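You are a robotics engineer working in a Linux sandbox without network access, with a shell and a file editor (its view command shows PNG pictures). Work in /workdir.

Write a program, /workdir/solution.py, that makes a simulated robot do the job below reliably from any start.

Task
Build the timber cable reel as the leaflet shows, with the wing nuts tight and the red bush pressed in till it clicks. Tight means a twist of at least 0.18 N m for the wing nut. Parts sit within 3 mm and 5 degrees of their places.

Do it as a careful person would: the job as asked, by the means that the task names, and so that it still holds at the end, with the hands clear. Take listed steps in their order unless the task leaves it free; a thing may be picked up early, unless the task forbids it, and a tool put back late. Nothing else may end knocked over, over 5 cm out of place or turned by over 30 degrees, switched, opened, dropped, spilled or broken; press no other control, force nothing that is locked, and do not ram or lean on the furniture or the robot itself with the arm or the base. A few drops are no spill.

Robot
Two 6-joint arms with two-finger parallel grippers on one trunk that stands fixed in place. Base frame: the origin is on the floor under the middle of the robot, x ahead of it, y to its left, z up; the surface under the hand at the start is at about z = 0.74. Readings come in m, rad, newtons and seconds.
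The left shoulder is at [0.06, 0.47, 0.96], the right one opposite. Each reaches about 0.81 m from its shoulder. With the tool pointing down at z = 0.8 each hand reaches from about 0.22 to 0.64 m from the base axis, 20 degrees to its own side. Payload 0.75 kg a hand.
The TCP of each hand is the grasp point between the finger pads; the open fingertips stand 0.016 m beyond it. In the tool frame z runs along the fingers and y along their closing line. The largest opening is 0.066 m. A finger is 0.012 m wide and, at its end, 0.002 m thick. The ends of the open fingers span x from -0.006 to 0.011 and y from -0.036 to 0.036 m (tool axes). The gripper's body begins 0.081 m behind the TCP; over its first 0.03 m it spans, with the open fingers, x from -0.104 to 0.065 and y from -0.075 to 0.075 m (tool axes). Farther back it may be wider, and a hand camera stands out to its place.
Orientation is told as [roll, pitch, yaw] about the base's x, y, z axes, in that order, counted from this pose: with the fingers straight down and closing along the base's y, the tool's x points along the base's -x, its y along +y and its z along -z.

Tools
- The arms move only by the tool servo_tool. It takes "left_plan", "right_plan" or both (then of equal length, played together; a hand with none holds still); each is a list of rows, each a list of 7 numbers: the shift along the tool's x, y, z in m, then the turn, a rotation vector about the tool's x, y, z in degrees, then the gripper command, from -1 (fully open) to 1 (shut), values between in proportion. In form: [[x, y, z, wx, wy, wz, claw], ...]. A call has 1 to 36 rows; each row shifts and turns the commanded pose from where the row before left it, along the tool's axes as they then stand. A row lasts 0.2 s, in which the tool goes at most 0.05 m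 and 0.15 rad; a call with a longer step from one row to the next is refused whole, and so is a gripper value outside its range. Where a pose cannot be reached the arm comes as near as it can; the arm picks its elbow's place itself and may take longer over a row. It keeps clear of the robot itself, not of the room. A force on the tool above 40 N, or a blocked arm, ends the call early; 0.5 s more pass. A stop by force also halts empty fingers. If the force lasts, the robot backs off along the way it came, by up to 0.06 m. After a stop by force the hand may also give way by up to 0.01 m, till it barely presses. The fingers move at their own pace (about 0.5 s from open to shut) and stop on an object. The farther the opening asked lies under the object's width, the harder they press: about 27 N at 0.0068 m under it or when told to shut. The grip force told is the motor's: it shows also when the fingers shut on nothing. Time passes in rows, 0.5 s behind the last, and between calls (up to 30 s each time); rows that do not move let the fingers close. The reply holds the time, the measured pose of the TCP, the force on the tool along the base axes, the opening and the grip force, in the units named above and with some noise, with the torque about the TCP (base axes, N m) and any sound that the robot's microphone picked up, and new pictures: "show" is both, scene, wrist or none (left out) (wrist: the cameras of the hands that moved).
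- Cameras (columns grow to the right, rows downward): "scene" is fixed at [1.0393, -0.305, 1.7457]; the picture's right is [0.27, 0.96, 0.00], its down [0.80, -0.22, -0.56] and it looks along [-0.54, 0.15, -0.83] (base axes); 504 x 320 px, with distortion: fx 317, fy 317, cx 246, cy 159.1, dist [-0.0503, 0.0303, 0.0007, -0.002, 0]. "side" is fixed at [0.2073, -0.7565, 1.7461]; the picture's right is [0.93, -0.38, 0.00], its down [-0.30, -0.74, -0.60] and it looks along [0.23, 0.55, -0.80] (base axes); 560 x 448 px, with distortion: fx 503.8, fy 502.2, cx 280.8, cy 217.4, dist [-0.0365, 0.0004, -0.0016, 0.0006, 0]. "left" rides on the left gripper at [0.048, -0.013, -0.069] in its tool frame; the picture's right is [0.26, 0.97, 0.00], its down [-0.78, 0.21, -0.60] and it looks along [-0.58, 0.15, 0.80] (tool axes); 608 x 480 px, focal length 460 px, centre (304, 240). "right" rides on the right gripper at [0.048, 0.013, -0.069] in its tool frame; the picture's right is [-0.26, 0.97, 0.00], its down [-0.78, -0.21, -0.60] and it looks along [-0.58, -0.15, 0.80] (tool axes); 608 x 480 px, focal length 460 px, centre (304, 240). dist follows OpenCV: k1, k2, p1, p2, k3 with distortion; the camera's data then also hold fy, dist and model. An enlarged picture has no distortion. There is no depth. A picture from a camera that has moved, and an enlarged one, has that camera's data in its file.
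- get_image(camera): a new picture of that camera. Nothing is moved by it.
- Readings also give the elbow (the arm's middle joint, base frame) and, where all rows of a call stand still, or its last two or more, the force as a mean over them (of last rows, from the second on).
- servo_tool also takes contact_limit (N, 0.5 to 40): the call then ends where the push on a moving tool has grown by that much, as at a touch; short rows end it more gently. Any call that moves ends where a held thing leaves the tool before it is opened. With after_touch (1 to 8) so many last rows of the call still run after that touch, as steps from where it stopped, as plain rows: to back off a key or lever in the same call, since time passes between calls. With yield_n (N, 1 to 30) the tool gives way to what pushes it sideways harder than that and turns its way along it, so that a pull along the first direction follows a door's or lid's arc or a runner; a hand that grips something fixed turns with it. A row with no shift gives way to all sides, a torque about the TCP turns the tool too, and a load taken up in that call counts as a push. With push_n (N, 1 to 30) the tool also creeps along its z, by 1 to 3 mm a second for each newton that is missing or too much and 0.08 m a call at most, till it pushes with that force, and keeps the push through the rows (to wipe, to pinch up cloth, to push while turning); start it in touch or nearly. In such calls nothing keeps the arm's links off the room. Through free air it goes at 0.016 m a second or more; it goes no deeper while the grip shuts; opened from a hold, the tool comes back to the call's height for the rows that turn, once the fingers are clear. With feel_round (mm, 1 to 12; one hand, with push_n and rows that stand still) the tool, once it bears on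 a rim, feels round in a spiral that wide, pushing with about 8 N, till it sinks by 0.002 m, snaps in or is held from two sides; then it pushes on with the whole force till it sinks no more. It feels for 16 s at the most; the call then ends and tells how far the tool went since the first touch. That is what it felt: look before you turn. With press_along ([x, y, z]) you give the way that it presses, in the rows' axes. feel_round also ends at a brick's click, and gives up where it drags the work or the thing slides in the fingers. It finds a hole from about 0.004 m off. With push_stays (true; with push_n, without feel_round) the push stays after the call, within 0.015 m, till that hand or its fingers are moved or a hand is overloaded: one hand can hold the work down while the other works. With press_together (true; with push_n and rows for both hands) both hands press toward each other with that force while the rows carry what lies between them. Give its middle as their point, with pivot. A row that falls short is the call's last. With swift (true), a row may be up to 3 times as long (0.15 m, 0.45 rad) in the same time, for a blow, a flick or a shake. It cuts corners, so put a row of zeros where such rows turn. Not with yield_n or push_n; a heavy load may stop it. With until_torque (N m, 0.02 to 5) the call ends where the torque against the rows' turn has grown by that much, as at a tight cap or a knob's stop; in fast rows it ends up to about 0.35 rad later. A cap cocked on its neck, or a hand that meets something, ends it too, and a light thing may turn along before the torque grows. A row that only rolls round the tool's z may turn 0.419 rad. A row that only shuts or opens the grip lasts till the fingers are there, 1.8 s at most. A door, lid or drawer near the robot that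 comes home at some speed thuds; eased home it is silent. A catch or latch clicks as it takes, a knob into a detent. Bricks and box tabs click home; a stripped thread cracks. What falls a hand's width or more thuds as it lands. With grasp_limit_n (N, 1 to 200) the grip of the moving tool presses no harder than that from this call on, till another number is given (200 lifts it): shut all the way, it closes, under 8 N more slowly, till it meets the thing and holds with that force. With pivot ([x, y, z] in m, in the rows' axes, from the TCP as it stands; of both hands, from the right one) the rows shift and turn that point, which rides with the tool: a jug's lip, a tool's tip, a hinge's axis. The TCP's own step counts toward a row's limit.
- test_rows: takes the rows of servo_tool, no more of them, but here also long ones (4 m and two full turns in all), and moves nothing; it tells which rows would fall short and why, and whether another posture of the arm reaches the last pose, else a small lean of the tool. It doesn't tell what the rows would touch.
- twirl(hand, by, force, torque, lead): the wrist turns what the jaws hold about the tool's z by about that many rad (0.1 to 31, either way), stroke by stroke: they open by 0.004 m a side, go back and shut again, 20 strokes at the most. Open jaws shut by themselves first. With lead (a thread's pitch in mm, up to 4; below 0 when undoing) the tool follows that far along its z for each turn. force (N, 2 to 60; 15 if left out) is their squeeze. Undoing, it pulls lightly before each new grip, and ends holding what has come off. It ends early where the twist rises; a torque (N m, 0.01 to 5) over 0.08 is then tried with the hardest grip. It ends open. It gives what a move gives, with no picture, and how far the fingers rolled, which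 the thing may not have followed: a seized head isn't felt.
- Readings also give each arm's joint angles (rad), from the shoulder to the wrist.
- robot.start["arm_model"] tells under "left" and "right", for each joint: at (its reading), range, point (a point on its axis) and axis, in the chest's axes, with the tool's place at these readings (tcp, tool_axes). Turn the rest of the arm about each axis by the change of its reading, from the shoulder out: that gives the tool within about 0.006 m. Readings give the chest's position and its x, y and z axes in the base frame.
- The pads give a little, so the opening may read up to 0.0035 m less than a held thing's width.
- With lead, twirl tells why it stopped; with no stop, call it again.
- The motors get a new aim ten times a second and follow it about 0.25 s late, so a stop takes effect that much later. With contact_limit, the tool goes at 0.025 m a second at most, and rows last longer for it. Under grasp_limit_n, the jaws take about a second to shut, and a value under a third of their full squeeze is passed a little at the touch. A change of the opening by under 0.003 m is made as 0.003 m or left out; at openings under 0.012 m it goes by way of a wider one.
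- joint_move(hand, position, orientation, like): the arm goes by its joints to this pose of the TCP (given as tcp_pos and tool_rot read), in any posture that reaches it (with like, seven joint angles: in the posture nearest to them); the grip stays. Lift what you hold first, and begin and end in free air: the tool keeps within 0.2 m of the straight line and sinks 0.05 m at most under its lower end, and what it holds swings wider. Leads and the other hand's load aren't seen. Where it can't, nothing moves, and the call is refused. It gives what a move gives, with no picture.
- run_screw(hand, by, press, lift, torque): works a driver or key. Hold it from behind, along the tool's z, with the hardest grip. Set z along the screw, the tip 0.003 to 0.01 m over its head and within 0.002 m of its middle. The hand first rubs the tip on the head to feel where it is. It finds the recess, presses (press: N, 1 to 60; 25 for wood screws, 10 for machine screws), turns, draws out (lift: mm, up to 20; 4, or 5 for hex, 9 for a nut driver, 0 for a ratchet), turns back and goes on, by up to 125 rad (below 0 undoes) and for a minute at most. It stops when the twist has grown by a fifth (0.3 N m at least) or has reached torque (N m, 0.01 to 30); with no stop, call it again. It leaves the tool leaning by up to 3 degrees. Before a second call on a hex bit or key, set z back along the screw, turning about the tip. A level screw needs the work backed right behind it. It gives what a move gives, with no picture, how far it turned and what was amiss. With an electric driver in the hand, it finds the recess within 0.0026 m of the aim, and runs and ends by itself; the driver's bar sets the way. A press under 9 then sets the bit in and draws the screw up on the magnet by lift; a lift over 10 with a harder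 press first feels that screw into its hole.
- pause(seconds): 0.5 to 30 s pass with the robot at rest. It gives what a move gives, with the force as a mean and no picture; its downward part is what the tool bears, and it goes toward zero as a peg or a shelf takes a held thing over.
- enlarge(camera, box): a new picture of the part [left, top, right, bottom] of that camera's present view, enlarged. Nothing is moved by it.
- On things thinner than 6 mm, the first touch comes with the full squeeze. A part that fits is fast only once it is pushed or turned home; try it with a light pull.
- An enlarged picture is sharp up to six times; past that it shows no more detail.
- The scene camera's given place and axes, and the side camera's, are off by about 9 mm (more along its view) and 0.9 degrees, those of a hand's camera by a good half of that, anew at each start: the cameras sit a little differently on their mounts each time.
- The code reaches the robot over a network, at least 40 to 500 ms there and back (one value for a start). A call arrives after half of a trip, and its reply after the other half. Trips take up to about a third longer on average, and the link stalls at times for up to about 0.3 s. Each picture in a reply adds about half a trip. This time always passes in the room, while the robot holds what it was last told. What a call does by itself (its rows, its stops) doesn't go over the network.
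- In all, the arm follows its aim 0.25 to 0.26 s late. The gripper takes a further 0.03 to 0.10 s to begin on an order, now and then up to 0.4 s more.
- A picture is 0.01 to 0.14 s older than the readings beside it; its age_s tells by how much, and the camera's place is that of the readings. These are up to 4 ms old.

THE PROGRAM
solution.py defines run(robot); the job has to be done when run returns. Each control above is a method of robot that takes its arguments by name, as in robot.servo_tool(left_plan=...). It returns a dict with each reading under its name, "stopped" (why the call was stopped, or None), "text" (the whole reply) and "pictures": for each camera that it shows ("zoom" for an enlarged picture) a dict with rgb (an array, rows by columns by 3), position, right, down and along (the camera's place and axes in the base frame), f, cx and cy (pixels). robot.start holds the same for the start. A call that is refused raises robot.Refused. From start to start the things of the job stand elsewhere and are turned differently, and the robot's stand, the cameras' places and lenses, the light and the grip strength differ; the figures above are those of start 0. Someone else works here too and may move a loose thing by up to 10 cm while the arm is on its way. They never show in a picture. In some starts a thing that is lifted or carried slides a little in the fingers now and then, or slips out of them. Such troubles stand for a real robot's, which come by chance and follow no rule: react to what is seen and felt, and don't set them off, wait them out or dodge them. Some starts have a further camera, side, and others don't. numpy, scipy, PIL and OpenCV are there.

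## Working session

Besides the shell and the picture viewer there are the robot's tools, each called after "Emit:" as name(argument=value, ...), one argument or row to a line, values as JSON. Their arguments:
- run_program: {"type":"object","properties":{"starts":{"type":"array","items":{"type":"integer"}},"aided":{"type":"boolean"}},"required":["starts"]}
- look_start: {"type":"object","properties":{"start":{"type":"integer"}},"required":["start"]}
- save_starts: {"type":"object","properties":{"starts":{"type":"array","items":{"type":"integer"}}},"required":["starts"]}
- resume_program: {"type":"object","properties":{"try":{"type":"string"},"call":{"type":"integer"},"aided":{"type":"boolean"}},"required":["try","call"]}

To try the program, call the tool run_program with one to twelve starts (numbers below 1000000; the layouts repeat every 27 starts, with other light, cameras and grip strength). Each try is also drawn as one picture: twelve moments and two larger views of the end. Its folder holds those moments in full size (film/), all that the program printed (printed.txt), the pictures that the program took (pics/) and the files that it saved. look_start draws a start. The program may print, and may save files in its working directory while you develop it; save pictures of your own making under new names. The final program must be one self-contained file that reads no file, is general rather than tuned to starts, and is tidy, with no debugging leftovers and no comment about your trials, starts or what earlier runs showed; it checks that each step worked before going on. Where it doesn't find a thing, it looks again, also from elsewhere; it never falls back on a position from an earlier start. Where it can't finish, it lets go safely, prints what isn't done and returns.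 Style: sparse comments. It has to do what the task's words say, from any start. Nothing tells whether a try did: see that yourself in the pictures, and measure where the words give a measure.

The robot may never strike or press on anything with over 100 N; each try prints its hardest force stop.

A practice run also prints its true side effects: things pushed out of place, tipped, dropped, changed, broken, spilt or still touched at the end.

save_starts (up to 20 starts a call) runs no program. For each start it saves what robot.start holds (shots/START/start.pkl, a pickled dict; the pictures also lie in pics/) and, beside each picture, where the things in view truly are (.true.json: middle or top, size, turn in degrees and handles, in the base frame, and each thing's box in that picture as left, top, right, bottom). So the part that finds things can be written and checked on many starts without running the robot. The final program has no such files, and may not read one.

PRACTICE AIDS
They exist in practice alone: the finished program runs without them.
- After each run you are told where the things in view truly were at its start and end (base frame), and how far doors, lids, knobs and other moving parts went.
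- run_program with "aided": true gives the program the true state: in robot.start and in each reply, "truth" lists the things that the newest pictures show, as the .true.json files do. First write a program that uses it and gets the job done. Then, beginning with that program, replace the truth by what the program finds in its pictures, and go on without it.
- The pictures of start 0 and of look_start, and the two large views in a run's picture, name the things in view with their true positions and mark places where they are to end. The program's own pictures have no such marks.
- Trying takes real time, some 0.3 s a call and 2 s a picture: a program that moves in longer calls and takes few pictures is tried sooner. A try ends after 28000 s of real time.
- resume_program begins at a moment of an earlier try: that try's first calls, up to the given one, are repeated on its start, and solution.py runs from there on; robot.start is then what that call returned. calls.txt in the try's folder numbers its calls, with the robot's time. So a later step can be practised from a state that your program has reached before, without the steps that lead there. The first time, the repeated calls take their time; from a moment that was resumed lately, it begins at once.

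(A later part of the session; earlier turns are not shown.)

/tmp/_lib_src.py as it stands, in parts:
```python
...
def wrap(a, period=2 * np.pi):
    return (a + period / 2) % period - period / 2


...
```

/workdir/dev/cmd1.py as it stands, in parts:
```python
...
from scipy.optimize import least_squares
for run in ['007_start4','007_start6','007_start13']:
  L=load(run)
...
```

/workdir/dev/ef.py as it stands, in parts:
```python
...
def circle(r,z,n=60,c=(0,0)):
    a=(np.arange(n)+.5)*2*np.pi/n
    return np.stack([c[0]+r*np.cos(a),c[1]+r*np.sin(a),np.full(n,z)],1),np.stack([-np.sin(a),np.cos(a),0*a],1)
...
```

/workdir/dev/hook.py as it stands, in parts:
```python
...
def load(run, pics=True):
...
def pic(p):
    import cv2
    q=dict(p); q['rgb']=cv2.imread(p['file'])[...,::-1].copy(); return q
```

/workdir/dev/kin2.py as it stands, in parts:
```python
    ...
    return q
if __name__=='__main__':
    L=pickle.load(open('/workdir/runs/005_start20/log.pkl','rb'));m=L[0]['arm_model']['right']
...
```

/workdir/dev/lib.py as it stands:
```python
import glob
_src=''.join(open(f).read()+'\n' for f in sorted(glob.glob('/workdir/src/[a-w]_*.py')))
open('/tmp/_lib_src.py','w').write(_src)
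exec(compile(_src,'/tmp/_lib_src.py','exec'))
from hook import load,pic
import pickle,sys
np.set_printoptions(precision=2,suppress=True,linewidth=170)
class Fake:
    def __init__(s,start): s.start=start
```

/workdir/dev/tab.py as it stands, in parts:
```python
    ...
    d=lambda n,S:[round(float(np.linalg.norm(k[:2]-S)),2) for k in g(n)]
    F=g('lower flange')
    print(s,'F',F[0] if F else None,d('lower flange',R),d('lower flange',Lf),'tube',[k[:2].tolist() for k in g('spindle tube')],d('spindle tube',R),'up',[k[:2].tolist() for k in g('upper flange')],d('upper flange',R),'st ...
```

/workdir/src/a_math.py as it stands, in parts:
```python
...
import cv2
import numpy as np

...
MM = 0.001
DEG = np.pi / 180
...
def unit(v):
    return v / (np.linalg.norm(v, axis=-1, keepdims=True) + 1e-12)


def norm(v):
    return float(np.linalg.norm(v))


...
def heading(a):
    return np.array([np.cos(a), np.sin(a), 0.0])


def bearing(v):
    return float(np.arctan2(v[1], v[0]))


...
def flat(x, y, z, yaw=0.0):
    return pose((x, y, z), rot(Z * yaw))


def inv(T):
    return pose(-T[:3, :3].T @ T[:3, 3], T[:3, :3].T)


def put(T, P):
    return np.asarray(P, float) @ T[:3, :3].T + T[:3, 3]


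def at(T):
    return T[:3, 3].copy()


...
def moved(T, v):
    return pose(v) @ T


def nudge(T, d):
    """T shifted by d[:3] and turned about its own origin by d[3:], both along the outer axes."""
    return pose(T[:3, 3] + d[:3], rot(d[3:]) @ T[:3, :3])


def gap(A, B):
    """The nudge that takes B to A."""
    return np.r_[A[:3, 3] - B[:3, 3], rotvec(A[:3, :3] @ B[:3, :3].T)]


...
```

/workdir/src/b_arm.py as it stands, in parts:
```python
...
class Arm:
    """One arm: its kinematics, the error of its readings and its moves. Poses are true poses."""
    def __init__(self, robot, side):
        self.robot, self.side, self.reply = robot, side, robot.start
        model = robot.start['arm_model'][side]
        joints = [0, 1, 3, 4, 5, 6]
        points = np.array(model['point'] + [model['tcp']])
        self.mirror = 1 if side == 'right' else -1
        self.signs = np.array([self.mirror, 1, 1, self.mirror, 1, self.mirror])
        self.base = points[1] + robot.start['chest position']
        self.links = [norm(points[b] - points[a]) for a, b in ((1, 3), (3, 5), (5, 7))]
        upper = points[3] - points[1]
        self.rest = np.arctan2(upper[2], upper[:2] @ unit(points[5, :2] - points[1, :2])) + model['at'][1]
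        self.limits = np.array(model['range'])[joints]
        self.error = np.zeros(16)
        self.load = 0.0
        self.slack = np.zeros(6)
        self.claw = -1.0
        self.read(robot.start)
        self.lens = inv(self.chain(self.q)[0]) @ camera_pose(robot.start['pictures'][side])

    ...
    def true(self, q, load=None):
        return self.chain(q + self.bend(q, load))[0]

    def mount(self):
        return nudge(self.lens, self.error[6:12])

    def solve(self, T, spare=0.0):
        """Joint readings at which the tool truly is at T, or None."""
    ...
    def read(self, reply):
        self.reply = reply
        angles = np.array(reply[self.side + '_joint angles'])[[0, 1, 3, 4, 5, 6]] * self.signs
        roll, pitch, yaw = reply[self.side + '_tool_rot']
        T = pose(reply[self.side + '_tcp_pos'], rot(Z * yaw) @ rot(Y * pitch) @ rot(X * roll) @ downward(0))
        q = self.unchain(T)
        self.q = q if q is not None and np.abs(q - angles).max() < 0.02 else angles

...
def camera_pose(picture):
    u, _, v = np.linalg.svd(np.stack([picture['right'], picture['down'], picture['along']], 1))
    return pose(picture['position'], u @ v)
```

View /workdir/v/a.png

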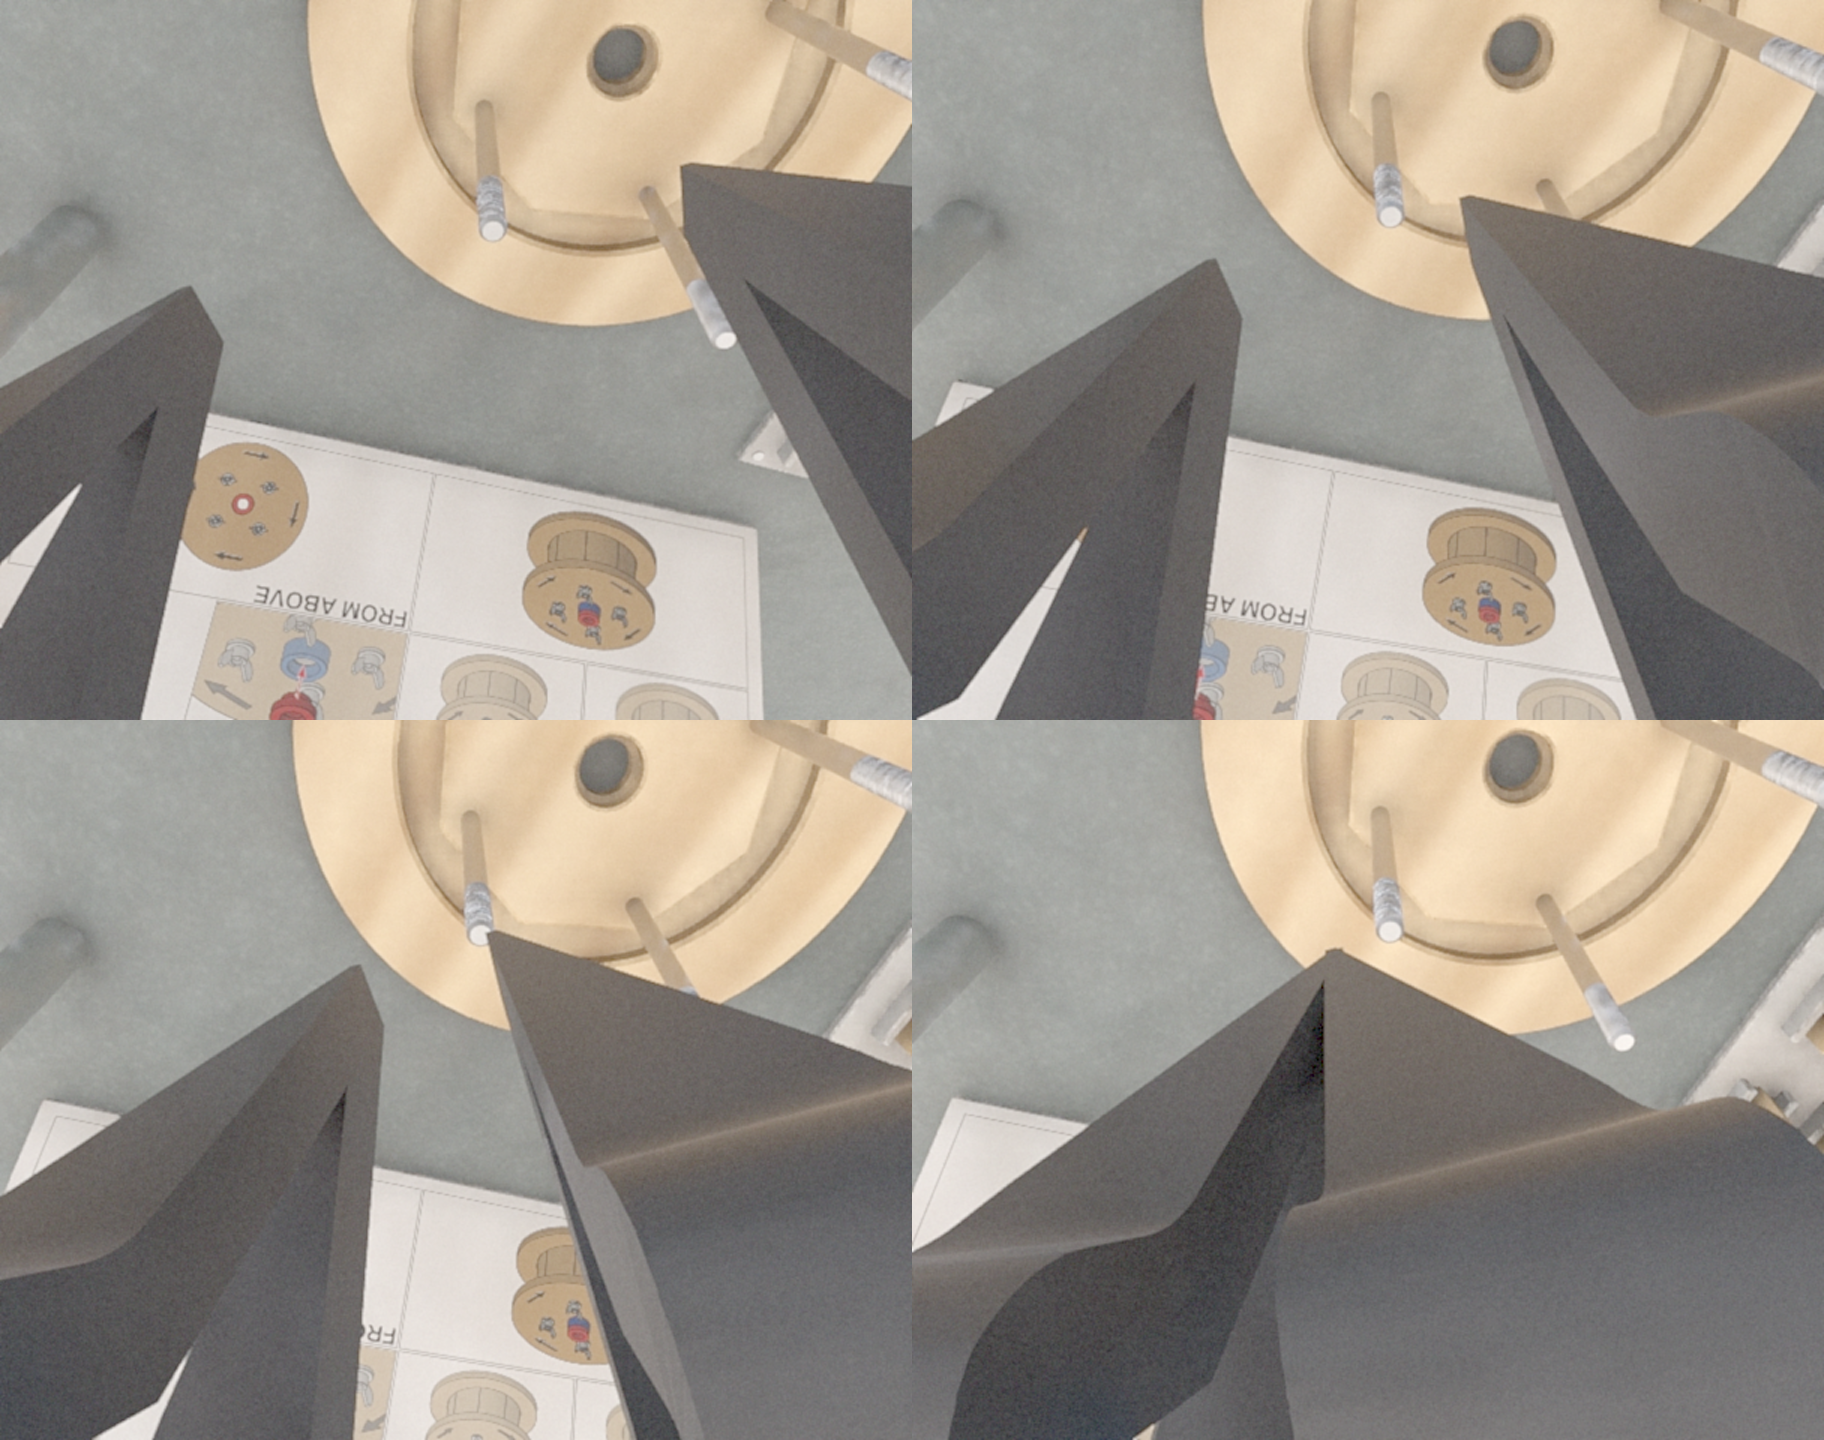

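```bash
cd /workdir; cat > src/c_vision.py <<'E'


# ---------------------------------------------------------------- seeing

class Shape:
    """A part as edge samples, round sides and convex solids, in its own frame."""

    def __init__(self, step):
        self.step, self.points, self.along = step, np.zeros((0, 3)), np.zeros((0, 3))
        self.rounds, self.solids = [], []

    def add(self, points, along):
        self.points, self.along = np.vstack([self.points, points]), np.vstack([self.along, along])
        return self

    def line(self, a, b, step=None):
        a, b = np.array(a, float), np.array(b, float)
        n = int(norm(b - a) / (step or self.step)) + 1
        return self.add(a + (b - a) * ((np.arange(n) + 0.5) / n)[:, None], np.tile(unit(b - a), (n, 1)))

    def loop(self, corners, step=None):
        for a, b in zip(corners, np.roll(corners, -1, 0)):
            self.line(a, b, step)
        return self

    def ring(self, r, z, centre=(0, 0, 0), step=None):
        points = polygon(r, z, max(10, int(2 * np.pi * r / (step or self.step))))
        return self.add(points + centre, unit(np.cross(Z, points)))

    def solid(self, corners):
        planes = np.unique(np.round(ConvexHull(corners).equations, 7), axis=0)
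        middle = np.mean(corners, axis=0)
        self.solids.append((planes, middle, np.linalg.norm(corners - middle, axis=1).max()))
        return self

    def drum(self, r, low, high, centre=(0, 0, 0), sides=True):
        if sides:
            self.rounds.append((r, low, high, np.array(centre, float)))
        return self.solid(np.vstack([polygon(r, z, 24) for z in (low, high)]) + centre)

    def edges(self, eye):
        """The samples that the part itself does not hide from eye."""
        points, along = [self.points], [self.along]
        for r, low, high, centre in self.rounds:
            span = norm((eye - centre)[:2])
            if span > 1.2 * r:
                n = int((high - low) / self.step) + 2
                heights = np.outer(low + (high - low) * (np.arange(n) + 0.5) / n, Z)
                for side in (-1, 1):
                    points.append(centre + r * heading(bearing(eye - centre) + side * np.arccos(r / span)) + heights)
                    along.append(np.tile(Z, (n, 1)))
        points, along = np.vstack(points), np.vstack(along)
        seen = ~self.hides(eye, points, -0.15 * MM)
        return points[seen], along[seen]

    def hides(self, eye, points, margin):
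        hidden, rays = np.zeros(len(points), bool), points - eye
        directions = unit(rays)
        for planes, middle, radius in self.solids:
            near = np.flatnonzero((directions @ (middle - eye)) ** 2 > norm(middle - eye) ** 2 - (radius + 0.003) ** 2)
            if len(near):
                slope = rays[near] @ planes[:, :3].T + 1e-12
                t = (margin - planes[:, 3] - planes[:, :3] @ eye) / slope
                enter, leave = np.where(slope < 0, t, 0).max(1), np.where(slope > 0, t, 1).min(1)
                hidden[near] |= enter < np.minimum(leave, 1)
        return hidden


def polygon(r, z, n, phase=0.0):
    a = phase + np.arange(n) * 2 * np.pi / n
    return np.stack([r * np.cos(a), r * np.sin(a), np.full(n, z)], 1)


def sample(image, uv):
    flat_uv = np.asarray(uv, np.float32).reshape(-1, 2)
    n = len(flat_uv)
    grid = np.vstack([flat_uv, np.zeros((1024 - n % 1024, 2), np.float32)]).reshape(-1, 1024, 2)
    values = cv2.remap(image, grid, None, cv2.INTER_LINEAR, borderMode=cv2.BORDER_REPLICATE)
    return values.reshape((-1,) + image.shape[2:])[:n].reshape(np.shape(uv)[:-1] + image.shape[2:])


def blur(image, sigma):
    return cv2.GaussianBlur(image.astype(np.float32), (0, 0), sigma)


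class View:
    """A picture with the pose of its camera."""

    def __init__(self, picture, arm=None):
        self.rgb, self.f, self.arm = picture['rgb'], picture['f'], arm
        self.centre = np.array([picture['cx'], picture['cy']]) - 0.5
        self.size = np.array(self.rgb.shape[1::-1])
        self.open = np.zeros(self.rgb.shape[:2], np.float32)
        self.open[3:-3, 3:-3] = 1
        self.grains, self.inside = {}, self.open.copy()
        if arm is None:
            self.camera = camera_pose(picture)
            K = np.array([[self.f, 0, self.centre[0]], [0, self.f, self.centre[1]], [0, 0, 1]])
            lens = K.copy()
            lens[1, 1] = picture.get('fy', self.f)
            self.rgb = cv2.undistort(self.rgb, lens, np.array(picture.get('dist', np.zeros(5))), None, K)
        else:
            self.q, self.load, self.width = arm.q, arm.load, arm.width
            self.refresh()
        self.soft = blur(np.sqrt(self.rgb.astype(np.float32)), 0.7)

    def refresh(self):
        """Places the camera by the arm's newest calibration, and masks the fingers."""
        self.tool = self.arm.true(self.q, self.load)
        self.camera = self.tool @ self.arm.mount()
        mask = np.zeros(self.rgb.shape[:2], np.uint8)
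        for corners in finger_hulls(self.width):
            cv2.fillConvexPoly(mask, cv2.convexHull(self.project(put(self.tool, corners)).astype(np.int32)), 1)
        self.open = self.inside * (1 - cv2.dilate(mask, np.ones((self.arm.doubt,) * 2, np.uint8)))

    @property
    def eye(self):
        return at(self.camera)

    def project(self, points):
        p = (points - self.eye) @ self.camera[:3, :3]
        return p[..., :2] / np.maximum(p[..., 2:], 0.004) * self.f + self.centre

    def ray(self, uv):
        d = (np.asarray(uv, float) - self.centre) / self.f
        return np.concatenate([d, np.ones(d.shape[:-1] + (1,))], -1) @ self.camera[:3, :3].T

    def on_level(self, uv, z):
        d = self.ray(uv)
        return self.eye + d * ((z - self.eye[2]) / np.minimum(d[..., 2:], -1e-3))

    def shows(self, points, others=()):
        points = np.asarray(points, float)
        seen = sample(self.open, np.clip(self.project(points), -5, 2000)) > 0.5
        for shape, T in others:
            seen &= ~shape.hides(put(inv(T), self.eye), put(inv(T), points.reshape(-1, 3)), 0.7 * MM).reshape(seen.shape)
        return seen

    def edges(self, shape, T, others=()):
        """The part's edge samples that this picture should show."""
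        points, along = shape.edges(put(inv(T), self.eye))
        seen = self.shows(put(T, points), others)
        return points[seen], along[seen]

    def across(self, points, along):
        uv = self.project(points)
        t = unit(self.project(points + along * 1e-4) - uv)
        return uv, np.stack([t[..., 1], -t[..., 0]], -1)

    def search(self, uv, normals, reach):
        """Offset and strength of the best edge along each normal."""
        step = 0.5 if reach < 8 else 1.0
        offsets = np.arange(-reach - 2 * step, reach + 2.01 * step, step)
        spots = uv[:, None] + offsets[:, None] * normals[:, None]
        side = 1.2 * np.stack([-normals[:, 1], normals[:, 0]], 1)[:, None]
        profile = sample(self.soft, np.stack([spots - side, spots, spots + side])).mean(0)
        g = np.linalg.norm(profile[:, 2:] - profile[:, :-2], axis=2) / (2 * step)
        offsets = offsets[2:-2]
        peaks = (g[:, 1:-1] >= g[:, 2:]) & (g[:, 1:-1] > g[:, :-2])
        score = peaks * np.minimum(g[:, 1:-1], 1.2) * np.exp(-0.5 * (offsets / (0.8 * reach)) ** 2)
        best, rows = score.argmax(1), np.arange(len(uv))
        a, b, c = g[rows, best], g[rows, best + 1], g[rows, best + 2]
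        fine = np.clip(0.5 * (a - c) / np.minimum(a - 2 * b + c, -1e-6), -1, 1)
        return offsets[best] + fine * step, b * (score.max(1) > 0)

    def grain(self, sigma):
        """Edge directions with their angle doubled, strong and faint edges weighing nearly alike."""
        if sigma not in self.grains:
            soft = blur(self.soft, 0.7)
            gx, gy = (cv2.Sobel(soft, cv2.CV_32F, *d, scale=0.125) for d in ((1, 0), (0, 1)))
            field = np.stack([(gx * gx - gy * gy).sum(2), 2 * (gx * gy).sum(2)], -1)
            field *= (self.open / (np.linalg.norm(field, axis=2) + 0.025))[..., None]
            self.grains[sigma] = blur(field, sigma) * max(1.0, sigma / 1.5) ** 0.5
        return self.grains[sigma]

    def scan(self, shape, T, shifts, sigma, others=(), most=150):
        """Summed agreement of the part's edges with the picture at each shift, and their number."""
        points, along = shape.edges(put(inv(T), self.eye))
        points, along = put(T, points), along @ T[:3, :3].T
        keep = np.ones(len(points), bool)
        for other, U in others:
            keep &= ~other.hides(put(inv(U), self.eye), put(inv(U), points), 0.0)
        stride = keep.sum() // most + 1
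        points, along = points[keep][::stride], along[keep][::stride]
        if not len(points):
            return np.zeros(len(shifts)), np.zeros(len(shifts))
        n = self.across(points, along)[1]
        wanted = np.stack([n[:, 0] ** 2 - n[:, 1] ** 2, 2 * n[:, 0] * n[:, 1]], 1)
        uv = np.clip(self.project(points + shifts[:, None]), -5, 2000)
        seen = sample(self.open, uv)
        return ((sample(self.grain(sigma), uv) * wanted).sum(2) * seen).sum(1), seen.sum(1) + 0.15 * len(points)

    def hue(self, name):
        """Where the picture has the colour of wood, or is red or blue."""
        r, g, b = np.moveaxis(blur(self.rgb, 1.0), 2, 0)
        total = r + g + b + 30
        if name == 'wood':
            mask = ((r - b) / total > 0.14) & (g > 0.56 * r) & (g > 1.15 * b)
        elif name == 'red':
            mask = ((r - g) / total > 0.24) & (g - b < 0.25 * (r - g))
        else:
            mask = ((b - r) / total > 0.17) & ((b - g) / total > 0.11)
        return mask * self.open


class Fit:
    """A part's pose found from its edges: T, how many samples were in view and the share that agree."""

    def __init__(self, views, shape, T, spread, reaches=(6, 3, 2), others=(), axes=None, prior=None):
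        prior = T if prior is None else prior
        weigh = np.diag(1 / np.array(spread)) @ np.kron(np.eye(2), np.eye(3) if axes is None else axes.T)
        self.seen, self.share, self.information = 0, 0.0, np.zeros((6, 6))
        for reach in reaches:
            pairs = []
            for view in views:
                points, along = view.edges(shape, T, others)
                if len(points):
                    uv, normals = view.across(put(T, points), along @ T[:3, :3].T)
                    offset, strength = view.search(uv, normals, reach)
                    trust = strength ** 4 / (strength ** 4 + 0.2 ** 4)
                    pairs.append((view, points, uv + offset[:, None] * normals, normals, trust))
            if not pairs:
                break
            trust = np.concatenate([pair[4] for pair in pairs])
            for scale in (reach / 2, reach / 4, max(reach / 6, 0.45)):
                J, miss = (np.concatenate(part) for part in zip(*[self.linearise(T, *pair[:4]) for pair in pairs]))
                weights = trust / (1 + (miss / scale) ** 2) ** 2 / max(scale, 0.7) ** 2
                self.information = J.T @ (J * weights[:, None])
                pull = J.T @ (weights * miss) + weigh.T @ weigh @ gap(prior, T)
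                T = nudge(T, np.linalg.solve(self.information + weigh.T @ weigh, pull))
            self.seen = len(miss)
            self.share = float(np.mean(trust * (np.abs(miss) < 1.0)))
        self.T = T

    @staticmethod
    def linearise(T, view, points, found, normals):
        points = put(T, points)
        p = (points - view.eye) @ view.camera[:3, :3]
        xy = p[:, :2] / p[:, 2:]
        g = np.c_[normals, -(normals * xy).sum(1)] * (view.f / p[:, 2:]) @ view.camera[:3, :3].T
        return np.c_[g, np.cross(points - at(T), g)], ((found - xy * view.f - view.centre) * normals).sum(1)


def square(reach, step):
    side = np.arange(-round(reach / step), round(reach / step) + 1) * step
    return np.stack(np.broadcast_arrays(side[:, None], side, 0.0), -1).reshape(-1, 3)


def best_pose(views, shape, poses, shifts, sigma, others=()):
    """The score and pose, of all poses under all shifts, whose edges agree best with the pictures."""
    best = -1.0, poses[0]
    for T in poses:
        total, count = np.sum([view.scan(shape, T, shifts, sigma, others) for view in views], axis=0)
        score = total / np.maximum(count, 1)
        if score.max() > best[0]:
            best = float(score.max()), moved(T, shifts[score.argmax()])
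    return best
E
sed -i 's/^import numpy as np$/import numpy as np\nfrom scipy.spatial import ConvexHull/' src/a_math.py
cat > src/d_parts.py <<'E'


# ---------------------------------------------------------------- the parts (origins at their feet)

PLY = 16 * MM
ROD_TOP = 126 * MM
RODS = polygon(55.6 * MM, 0, 4, np.pi / 4)
TIP = 16 * MM


def finger_hulls(width):
    pieces = ([(6, 0, 16), (6, 2, 16), (-6, 0, 16), (-6, 2, 16), (22, 0, -45), (22, 24, -45), (-24, 0, -45), (-24, 24, -45)],)
    return [(np.array(piece) * MM + (0, width / 2, 0)) * (1, side, 1) for piece in pieces for side in (-1, 1)]


def lower_flange():
    shape = Shape(7 * MM).ring(0.12, PLY).ring(83.1 * MM, PLY).ring(13.5 * MM, PLY, step=4 * MM)
    shape.loop(polygon(68.5 * MM, PLY, 8))
    for rod in RODS:
        shape.ring(3 * MM, ROD_TOP, rod).drum(4 * MM, ROD_TOP - 0.03, ROD_TOP - 0.001, rod)
        shape.drum(4 * MM, PLY, ROD_TOP - 0.03, rod, sides=False)
    return shape


RIM = Shape(7 * MM).ring(0.12, PLY)
LOWER = lower_flange()
E
sed -i 's/        self.claw = -1.0/        self.claw = -1.0\n        self.doubt = 41/' src/b_arm.py
cat > dev/show.py <<'E'
from lib import *
def canvas(v,scale=2,gamma=1):
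    i=v.rgb[...,::-1]
    if gamma!=1: i=(255*(i/255.)**gamma).astype(np.uint8)
    return cv2.resize(np.ascontiguousarray(i),None,fx=scale,fy=scale,interpolation=cv2.INTER_CUBIC)
def dots(img,v,P,scale=2,col=(0,0,255),r=1):
    for u in v.project(P):
        if np.all(np.abs(u)<3000): cv2.circle(img,tuple(int(x) for x in np.round(((u+.5)*scale-.5)*16)),int(16*r),col,-1,cv2.LINE_AA,4)
    return img
def over(v,items,scale=2,gamma=1,others=(),r=1):
    img=canvas(v,scale,gamma)
    for k,(s,T) in enumerate(items): dots(img,v,put(T,v.edges(s,T,others)[0]),scale,[(0,0,255),(0,255,0),(255,0,0),(255,0,255)][k%4],r)
    return img
def crop(img,v,P,half,scale):
    u=((v.project(np.array(P))+.5)*scale).astype(int); h=int(half*scale)
    img=cv2.copyMakeBorder(img,h,h,h,h,cv2.BORDER_CONSTANT); u=np.clip(u,0,[img.shape[1]-2*h,img.shape[0]-2*h])
    return img[u[1]:u[1]+2*h,u[0]:u[0]+2*h].copy()
def grid(ims,cols,out='/workdir/v/a.png'):
    ims=list(ims)
    while len(ims)%cols: ims.append(ims[0]*0)
    cv2.imwrite(out,np.vstack([np.hstack(ims[i:i+cols]) for i in range(0,len(ims),cols)]))
def truth(r):
    T={}
    for t in r['truth']: T.setdefault(t['name'],[]).append(t)
    return T
E
cat > dev/fl1.py <<'E'
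from show import *
import time,copy
def coarse(v,T):
    w=copy.copy(v); w.soft=np.repeat(blur(v.hue('wood'),1.5)[...,None],3,2)*3; w.grains={}
    T=best_pose([w],RIM,[T],square(.05,.005),5)[1]
    T=Fit([w],RIM,T,[.05,.05,.008,.04,.04,.01],(20,10)).T
    T=Fit([v],Shape(7*MM).ring(.12,PLY).ring(83.1*MM,PLY),T,[.05,.05,.02,.06,.06,.01],(6,4,3)).T
    fits=[]
    for k in np.arange(-45,45,3):
        U=T@flat(0,0,0,k*DEG); fits.append(best_pose([v],LOWER,[U],np.zeros((1,3)),3))
    fits.sort(key=lambda f:-f[0])
    return max((Fit([v],LOWER,U,[.05,.05,.02,.06,.06,.1],(10,6,4,2.5,2)) for _,U in fits[:3]),key=lambda f:f.share)
if __name__=='__main__':
  out={}
  for run in ['007_start4','007_start6','007_start13','007_start15']:
    L=load(run); t=truth(L[0][3])['lower flange'][0]; F=flat(*t['centre'][:2],.74,t['yaw']*DEG)
    for side in('right','left'):
        a=Arm(Fake(L[0][3]),side); rec=[]; t0=time.time()
        for n,name,k,r in L[1:]:
            if side not in r['pictures']: continue
            a.read(r); v=View(pic(r['pictures'][side]),a); f=coarse(v,F)
            rec.append((n,a.q.copy(),v.camera,f.T,f.share,f.seen,f.information))
        print(run,side,time.time()-t0,np.round([x[4] for x in rec],2))
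        out[run,side]=rec
  pickle.dump(out,open('fl1.pkl','wb'))
  cv2.imwrite('../v/a.png',over(v,[(LOWER,f.T)]))
E
cd dev; python3 fl1.py
```

```text
007_start4 right 7.893830299377441 [0.87 0.88 0.58 0.9  0.92 0.85 0.87 0.88 0.86 0.86 0.87 0.86 0.9  0.86 0.79 0.86 0.87 0.86 0.81 0.86 0.79 0.88 0.82 0.62 0.65 0.59 0.64 0.63 0.66 0.63 0.64 0.61 0.85
 0.68 0.78 0.81 0.88 0.8  0.87 0.89 0.59 0.91]
007_start4 left 7.793856620788574 [0.93 0.84 0.84 0.78 0.88 0.68 0.78 0.66 0.73 0.48 0.77 0.79 0.45 0.75 0.89 0.9  0.69 0.82 0.78 0.76 0.78 0.67 0.84 0.84 0.84 0.85 0.85 0.83 0.83 0.83 0.81 0.84 0.83
 0.96 0.77 0.82 0.87 0.91 0.86 0.82 0.85 0.8 ]
007_start6 right 7.8570122718811035 [0.89 0.72 0.89 0.89 0.46 0.63 0.53 0.62 0.58 0.58 0.58 0.64 0.53 0.68 0.83 0.55 0.74 0.86 0.84 0.81 0.43 0.8  0.78 0.83 0.85 0.84 0.71 0.51 0.83 0.71 0.7  0.85 0.76
 0.88 0.9  0.81 0.88 0.89 0.88 0.9  0.87 0.89]
007_start6 left 7.760633707046509 [0.9  0.9  0.91 0.91 0.89 0.87 0.9  0.91 0.88 0.87 0.87 0.9  0.86 0.89 0.87 0.61 0.86 0.5  0.76 0.78 0.89 0.83 0.84 0.89 0.89 0.92 0.93 0.93 0.91 0.89 0.91 0.91 0.48
 0.86 0.86 0.9  0.86 0.88 0.89 0.82 0.81 0.88]
007_start13 right 6.619907855987549 [0.75 0.76 0.36 0.78 0.47 0.74 0.74 0.72 0.75 0.75 0.73 0.75 0.73 0.74 0.31 0.64 0.72 0.72 0.66 0.46 0.71 0.6  0.78 0.64 0.65 0.63 0.65 0.65 0.63 0.64 0.65 0.62 0.79
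 0.44 0.58 0.46 0.6  0.82 0.82 0.77 0.71 0.43]
007_start13 left 6.114375591278076 [0.81 0.47 0.92 0.82 0.75 0.83 0.83 0.85 0.85 0.86 0.81 0.86 0.86 0.84 0.85 0.79 0.59 0.59 0.62 0.53 0.55 0.73 0.57 0.88 0.87 0.87 0.88 0.86 0.89 0.86 0.88 0.87 0.67
 0.89 0.31 0.82 0.84 0.86 0.83 0.85 0.76 0.74]
007_start15 right 5.270697593688965 [0.89 0.9  0.54 0.89 0.86 0.81 0.83 0.8  0.83 0.84 0.85 0.85 0.83 0.84 0.79 0.57 0.7  0.86 0.81 0.82 0.54 0.84 0.75 0.87 0.86 0.88 0.86 0.84 0.87 0.86 0.87 0.89 0.81
 0.89 0.77 0.78 0.73 0.86 0.93 0.87 0.91 0.89]
007_start15 left 5.425980567932129 [0.95 0.87 0.94 0.63 0.91 0.72 0.8  0.69 0.72 0.71 0.68 0.69 0.66 0.67 0.86 0.64 0.59 0.82 0.78 0.8  0.69 0.59 0.63 0.84 0.83 0.82 0.81 0.82 0.82 0.85 0.8  0.84 0.82
 0.53 0.92 0.85 0.87 0.94 0.85 0.79 0.88 0.57]
```

```bash
cd /workdir/dev; cat > fl2.py <<'E'
from show import *
from scipy.optimize import least_squares
D=pickle.load(open('fl1.pkl','rb'))
PR=np.r_[np.full(6,.04),np.full(3,.003),np.full(3,.008),np.full(4,.01)]
res={}
for run in ['007_start4','007_start6','007_start13','007_start15']:
    L=load(run); t=truth(L[0][3])['lower flange'][0]; F0=np.r_[t['centre'][:2],t['yaw']*DEG]
    arms={s:Arm(Fake(L[0][3]),s) for s in('right','left')}
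    obs=[(s,x) for s in arms for x in D[run,s] if x[4]>.7]
    def raw(p):
        arms['right'].error=p[:16];arms['left'].error=p[16:32]; F=flat(p[32],p[33],.74,p[34])
        out=[]
        for s,x in obs:
            a=arms[s]; g=gap(a.true(x[1])@a.mount()@inv(x[2])@x[3],F); g[5]=wrap(g[5],np.pi/2); out.append(g)
        return np.array(out)
    sc=np.array([.4,.4,.6,3,3,3])*1e-3
    s=least_squares(lambda p:np.r_[(raw(p)/sc).ravel(),p[:16]/PR,p[16:32]/PR],np.r_[np.zeros(32),F0],loss='soft_l1',x_scale=np.r_[PR,PR,.01,.01,.01])
    R=raw(s.x)*1e3
    print(run,'F',(s.x[32:]-F0)*1e3,'mad',1.48*np.median(abs(R),0),'max',abs(R).max(0))
    print('  R',s.x[:16]*1e3);print('  L',s.x[16:32]*1e3)
    res[run]=s.x
    if run in('007_start6',):
        for (sd,x),r in zip(obs,R):
            if sd=='left' and(5<x[0]-43<15 or 24<x[0]-43<33): print(x[0],r)
pickle.dump(res,open('fl2.pkl','wb'))
E
python3 fl2.py
```

```text
007_start4 F [-4.48  1.57 -1.53] mad [0.26 0.24 0.21 1.56 2.18 2.61] max [ 1.12  0.51  0.83 13.28 17.26 48.6 ]
  R [ 11.46  -0.29  -0.37 -13.6    9.67  32.37   1.97  -1.17  -8.68  -5.38  -4.55   1.56   0.22   0.4    3.59   3.46]
  L [ -7.21   3.01  -1.96  25.63  23.28 -33.72  -5.24   5.43   2.27   7.82  -3.02  -1.73   0.12  -0.66   2.95   1.  ]
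007_start6 F [2.6  0.85 7.68] mad [0.2  0.24 0.2  1.45 1.35 1.84] max [ 0.68  1.02  1.   11.83 12.42 44.05]
  R [ -1.97   3.44  -3.25  11.74 -12.63  24.13  -6.02  -3.32  10.72  -5.43   0.62   1.32  -0.29  -1.5   -1.01   1.01]
  L [  5.66  -2.16   4.31  -9.91 -12.53  51.6    4.07   3.06  -5.17   3.68  11.64   0.31   0.09   1.04  -0.47  -2.38]
49 [-0.01 -0.34  0.14 -1.68 -0.91 -2.55]
50 [ 0.49 -0.14  0.12 -0.23 -1.26  0.28]
51 [-0.1   0.18 -0.01  1.23 -0.92 -0.8 ]
52 [-0.38 -0.33 -0.04 -0.25 -0.78 -1.34]
53 [-0.16  0.16  0.05 -0.07 -0.37  1.28]
54 [-0.06 -0.09 -0.09  0.72 -0.81 -0.29]
55 [ 0.38 -0.1   0.38  0.42 -1.99  0.41]
56 [ 0.08 -0.26  0.21 -0.8  -1.09 -2.08]
57 [ 0.06  0.14 -0.01  1.15 -0.92 -2.11]
68 [ 0.15 -0.14 -0.14 -0.81 -0.5  -0.95]
69 [ 0.02  0.33 -0.32  0.98  0.34  2.15]
70 [-0.13 -0.25 -0.11 -0.36 -0.17 -0.08]
71 [-0.47 -0.11 -0.13 -1.27  0.78 -1.46]
72 [ 0.03  0.13  0.05 -0.27 -1.08  0.25]
73 [-0.09  0.22 -0.14  0.07  0.    1.47]
74 [-0.02 -0.25 -0.23 -1.34  0.05 -1.55]
75 [ 0.19 -0.36 -0.   -1.89 -0.32 -0.39]
007_start13 F [ -1.79  -1.14 -11.9 ] mad [0.18 0.24 0.28 1.48 1.76 2.01] max [ 0.48  0.73  0.79  8.01  8.9  11.88]
  R [ 18.74   3.66   4.24 -46.57  -7.14  33.21   0.63  -0.85  -1.07  -4.13  -4.55   1.37  -0.65  -1.76  -2.26  -1.5 ]
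  L [-14.02   5.1   -1.01  30.04  -6.26  11.2   -0.69   0.34   0.19   6.52 -14.35   0.36  -0.22   0.11  -2.12  -2.58]
007_start15 F [ 1.46 -0.51 -4.21] mad [0.35 0.46 0.28 3.04 3.63 1.54] max [ 0.86  1.05  1.   10.32 16.77  5.09]
  R [ -0.62 -11.4    4.99  12.36 -16.37 -12.11   0.82   0.1    0.87   1.85   2.91  -0.42   1.95   3.99  14.59   5.48]
  L [  0.28  -4.11  -5.07 -18.17  -8.49 -18.21   6.08  -2.97  -1.5    5.33  -1.05  -0.15   0.97  -0.79   6.12   2.69]
```

```bash
cd /workdir/dev; python3 - <<'E'
import pickle
for s in range(30):
    st=pickle.load(open(f'../shots/{s}/start.pkl','rb'))
    print(s,[(c,round(p['f'],1),p['cx'],p['cy'],p['rgb'].shape[1],'dist' in p) for c,p in st['pictures'].items() if c in('left','right')],st['arm_model']['right']['point'][1] if s<4 else '')
E
cat > fl3.py <<'E'
from show import *
from scipy.optimize import least_squares
D=pickle.load(open('fl1.pkl','rb')); X0=pickle.load(open('fl2.pkl','rb'))
names='rim rg rh ro rr rtop zt rthread rsmooth'.split()
def parts(g):
    S=[Shape(7*MM).ring(.12,PLY),Shape(7*MM).ring(83.1*MM,PLY),Shape(4*MM).ring(13.5*MM,PLY),Shape(7*MM).loop(polygon(68.5*MM,PLY,8))]
    return S
for run in X0:
    L=load(run); p=X0[run]; F=flat(p[32],p[33],.74,p[34]); R={n:r for n,_,_,r in L}
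    for side,e in(('right',p[:16]),('left',p[16:32])):
        a=Arm(Fake(L[0][3]),side); a.error=e; a.doubt=15; rows=[]
        for x in D[run,side][::1]:
            a.read(R[x[0]]); v=View(pic(R[x[0]]['pictures'][side]),a)
            f=Fit([v],LOWER,F,[.0005,.0005,.0005,.002,.002,.002],(3,2))
            P,Dd=v.edges(LOWER,f.T); uv,n=v.across(put(f.T,P),Dd@f.T[:3,:3].T); o,s=v.search(uv,n,2.5)
            rad=np.hypot(P[:,0],P[:,1]); out=np.sign(((v.project(put(f.T,P*[1.001,1.001,1]))-uv)*n).sum(1))
            k=((v.project(put(f.T,P+unit(P*[1,1,0])*MM))-uv)*n).sum(1)
            near=(unit(P[:,:2])@unit(put(inv(f.T),v.eye)[:2]))
            rows.append(np.c_[rad,P[:,2],o/k,s,near,np.full(len(P),f.share)])
        A=np.vstack(rows); txt=''
        for nm,m in(('rim',A[:,0]>.11),('rg',abs(A[:,0]-.0831)<1e-4),('oct',(A[:,0]>.06)&(A[:,0]<.07)&(A[:,1]<.02)),('rh',A[:,0]<.02)):
            for sel in(A[:,4]>.5,A[:,4]<-.5):
                B=A[m&sel&(A[:,3]>.2)]; txt+=' %s %.2f/%.2f'%(nm,np.median(B[:,2]),1.48*np.median(abs(B[:,2]-np.median(B[:,2]))))
        print(run,side,txt,'share %.2f'%A[:,5].mean())
E
python3 fl3.py
```

```text
0 [('right', 460.5, 304.0, 240.0, 608, False), ('left', 460.5, 304.0, 240.0, 608, False)] [0.06, -0.47, 0.0]
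1 [('right', 460.5, 304.0, 240.0, 608, False), ('left', 460.5, 304.0, 240.0, 608, False)] [0.06, -0.47, 0.0]
2 [('right', 460.5, 304.0, 240.0, 608, False), ('left', 460.5, 304.0, 240.0, 608, False)] [0.06, -0.47, 0.0]
3 [('right', 460.5, 304.0, 240.0, 608, False), ('left', 460.5, 304.0, 240.0, 608, False)] [0.06, -0.47, 0.0]
4 [('right', 460.5, 304.0, 240.0, 608, False), ('left', 460.5, 304.0, 240.0, 608, False)] 
5 [('right', 460.5, 304.0, 240.0, 608, False), ('left', 460.5, 304.0, 240.0, 608, False)] 
6 [('right', 460.5, 304.0, 240.0, 608, False), ('left', 460.5, 304.0, 240.0, 608, False)] 
7 [('right', 460.5, 304.0, 240.0, 608, False), ('left', 460.5, 304.0, 240.0, 608, False)] 
8 [('right', 460.5, 304.0, 240.0, 608, False), ('left', 460.5, 304.0, 240.0, 608, False)] 
9 [('right', 460.5, 304.0, 240.0, 608, False), ('left', 460.5, 304.0, 240.0, 608, False)] 
10 [('right', 460.5, 304.0, 240.0, 608, False), ('left', 460.5, 304.0, 240.0, 608, False)] 
11 [('right', 460.5, 304.0, 240.0, 608, False), ('left', 460.5, 304.0, 240.0, 608, False)] 
12 [('right', 460.5, 304.0, 240.0, 608, False), ('left', 460.5, 304.0, 240.0, 608, False)] 
13 [('right', 460.5, 304.0, 240.0, 608, False), ('left', 460.5, 304.0, 240.0, 608, False)] 
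14 [('right', 460.5, 304.0, 240.0, 608, False), ('left', 460.5, 304.0, 240.0, 608, False)] 
15 [('right', 460.5, 304.0, 240.0, 608, False), ('left', 460.5, 304.0, 240.0, 608, False)] 
16 [('right', 460.5, 304.0, 240.0, 608, False), ('left', 460.5, 304.0, 240.0, 608, False)] 
17 [('right', 460.5, 304.0, 240.0, 608, False), ('left', 460.5, 304.0, 240.0, 608, False)] 
18 [('right', 460.5, 304.0, 240.0, 608, False), ('left', 460.5, 304.0, 240.0, 608, False)] 
19 [('right', 460.5, 304.0, 240.0, 608, False), ('left', 460.5, 304.0, 240.0, 608, False)] 
20 [('right', 460.5, 304.0, 240.0, 608, False), ('left', 460.5, 304.0, 240.0, 608, False)] 
21 [('right', 460.5, 304.0, 240.0, 608, False), ('left', 460.5, 304.0, 240.0, 608, False)] 
22 [('right', 460.5, 304.0, 240.0, 608, False), ('left', 460.5, 304.0, 240.0, 608, False)] 
23 [('right', 460.5, 304.0, 240.0, 608, False), ('left', 460.5, 304.0, 240.0, 608, False)] 
24 [('right', 460.5, 304.0, 240.0, 608, False), ('left', 460.5, 304.0, 240.0, 608, False)] 
25 [('right', 460.5, 304.0, 240.0, 608, False), ('left', 460.5, 304.0, 240.0, 608, False)] 
26 [('right', 460.5, 304.0, 240.0, 608, False), ('left', 460.5, 304.0, 240.0, 608, False)] 
27 [('right', 460.5, 304.0, 240.0, 608, False), ('left', 460.5, 304.0, 240.0, 608, False)] 
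28 [('right', 460.5, 304.0, 240.0, 608, False), ('left', 460.5, 304.0, 240.0, 608, False)] 
29 [('right', 460.5, 304.0, 240.0, 608, False), ('left', 460.5, 304.0, 240.0, 608, False)] 
007_start4 right  rim -0.05/0.06 rim 0.03/0.10 rg -0.14/0.24 rg 0.01/0.14 oct 0.55/0.59 oct -1.33/0.25 rh 0.08/0.38 rh -0.78/0.51 share 0.83
007_start4 left  rim -0.15/0.12 rim -0.06/0.09 rg -0.05/0.19 rg 0.16/0.11 oct 0.89/0.45 oct -1.27/0.25 rh 0.19/0.27 rh -0.62/0.48 share 0.82
007_start6 right  rim -0.03/0.07 rim 0.00/0.08 rg -0.07/0.12 rg 0.05/0.11 oct 0.35/0.24 oct -1.34/0.39 rh -0.22/0.42 rh -0.71/0.22 share 0.85
007_start6 left  rim -0.07/0.08 rim -0.02/0.08 rg -0.05/0.16 rg 0.09/0.12 oct 0.53/0.36 oct -1.20/0.55 rh -0.14/0.31 rh -0.70/0.27 share 0.87
007_start13 right  rim -0.02/0.07 rim 0.03/0.10 rg -0.54/0.61 rg -0.12/0.18 oct 0.60/0.60 oct -1.36/0.38 rh -0.31/0.45 rh -0.91/0.47 share 0.69
007_start13 left  rim -0.09/0.10 rim 0.00/0.09 rg -0.85/1.13 rg 0.04/0.11 oct 0.58/0.37 oct -1.02/0.47 rh -0.24/0.32 rh -0.78/0.28 share 0.82
007_start15 right  rim -0.06/0.07 rim -0.00/0.11 rg -0.09/0.17 rg 0.05/0.12 oct 0.48/0.26 oct -1.24/0.38 rh -0.23/0.33 rh -0.65/0.21 share 0.83
007_start15 left  rim -0.07/0.10 rim -0.01/0.13 rg -0.63/0.91 rg 0.08/0.14 oct 0.98/0.59 oct -1.12/0.33 rh 0.04/0.28 rh -0.83/0.46 share 0.83
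```

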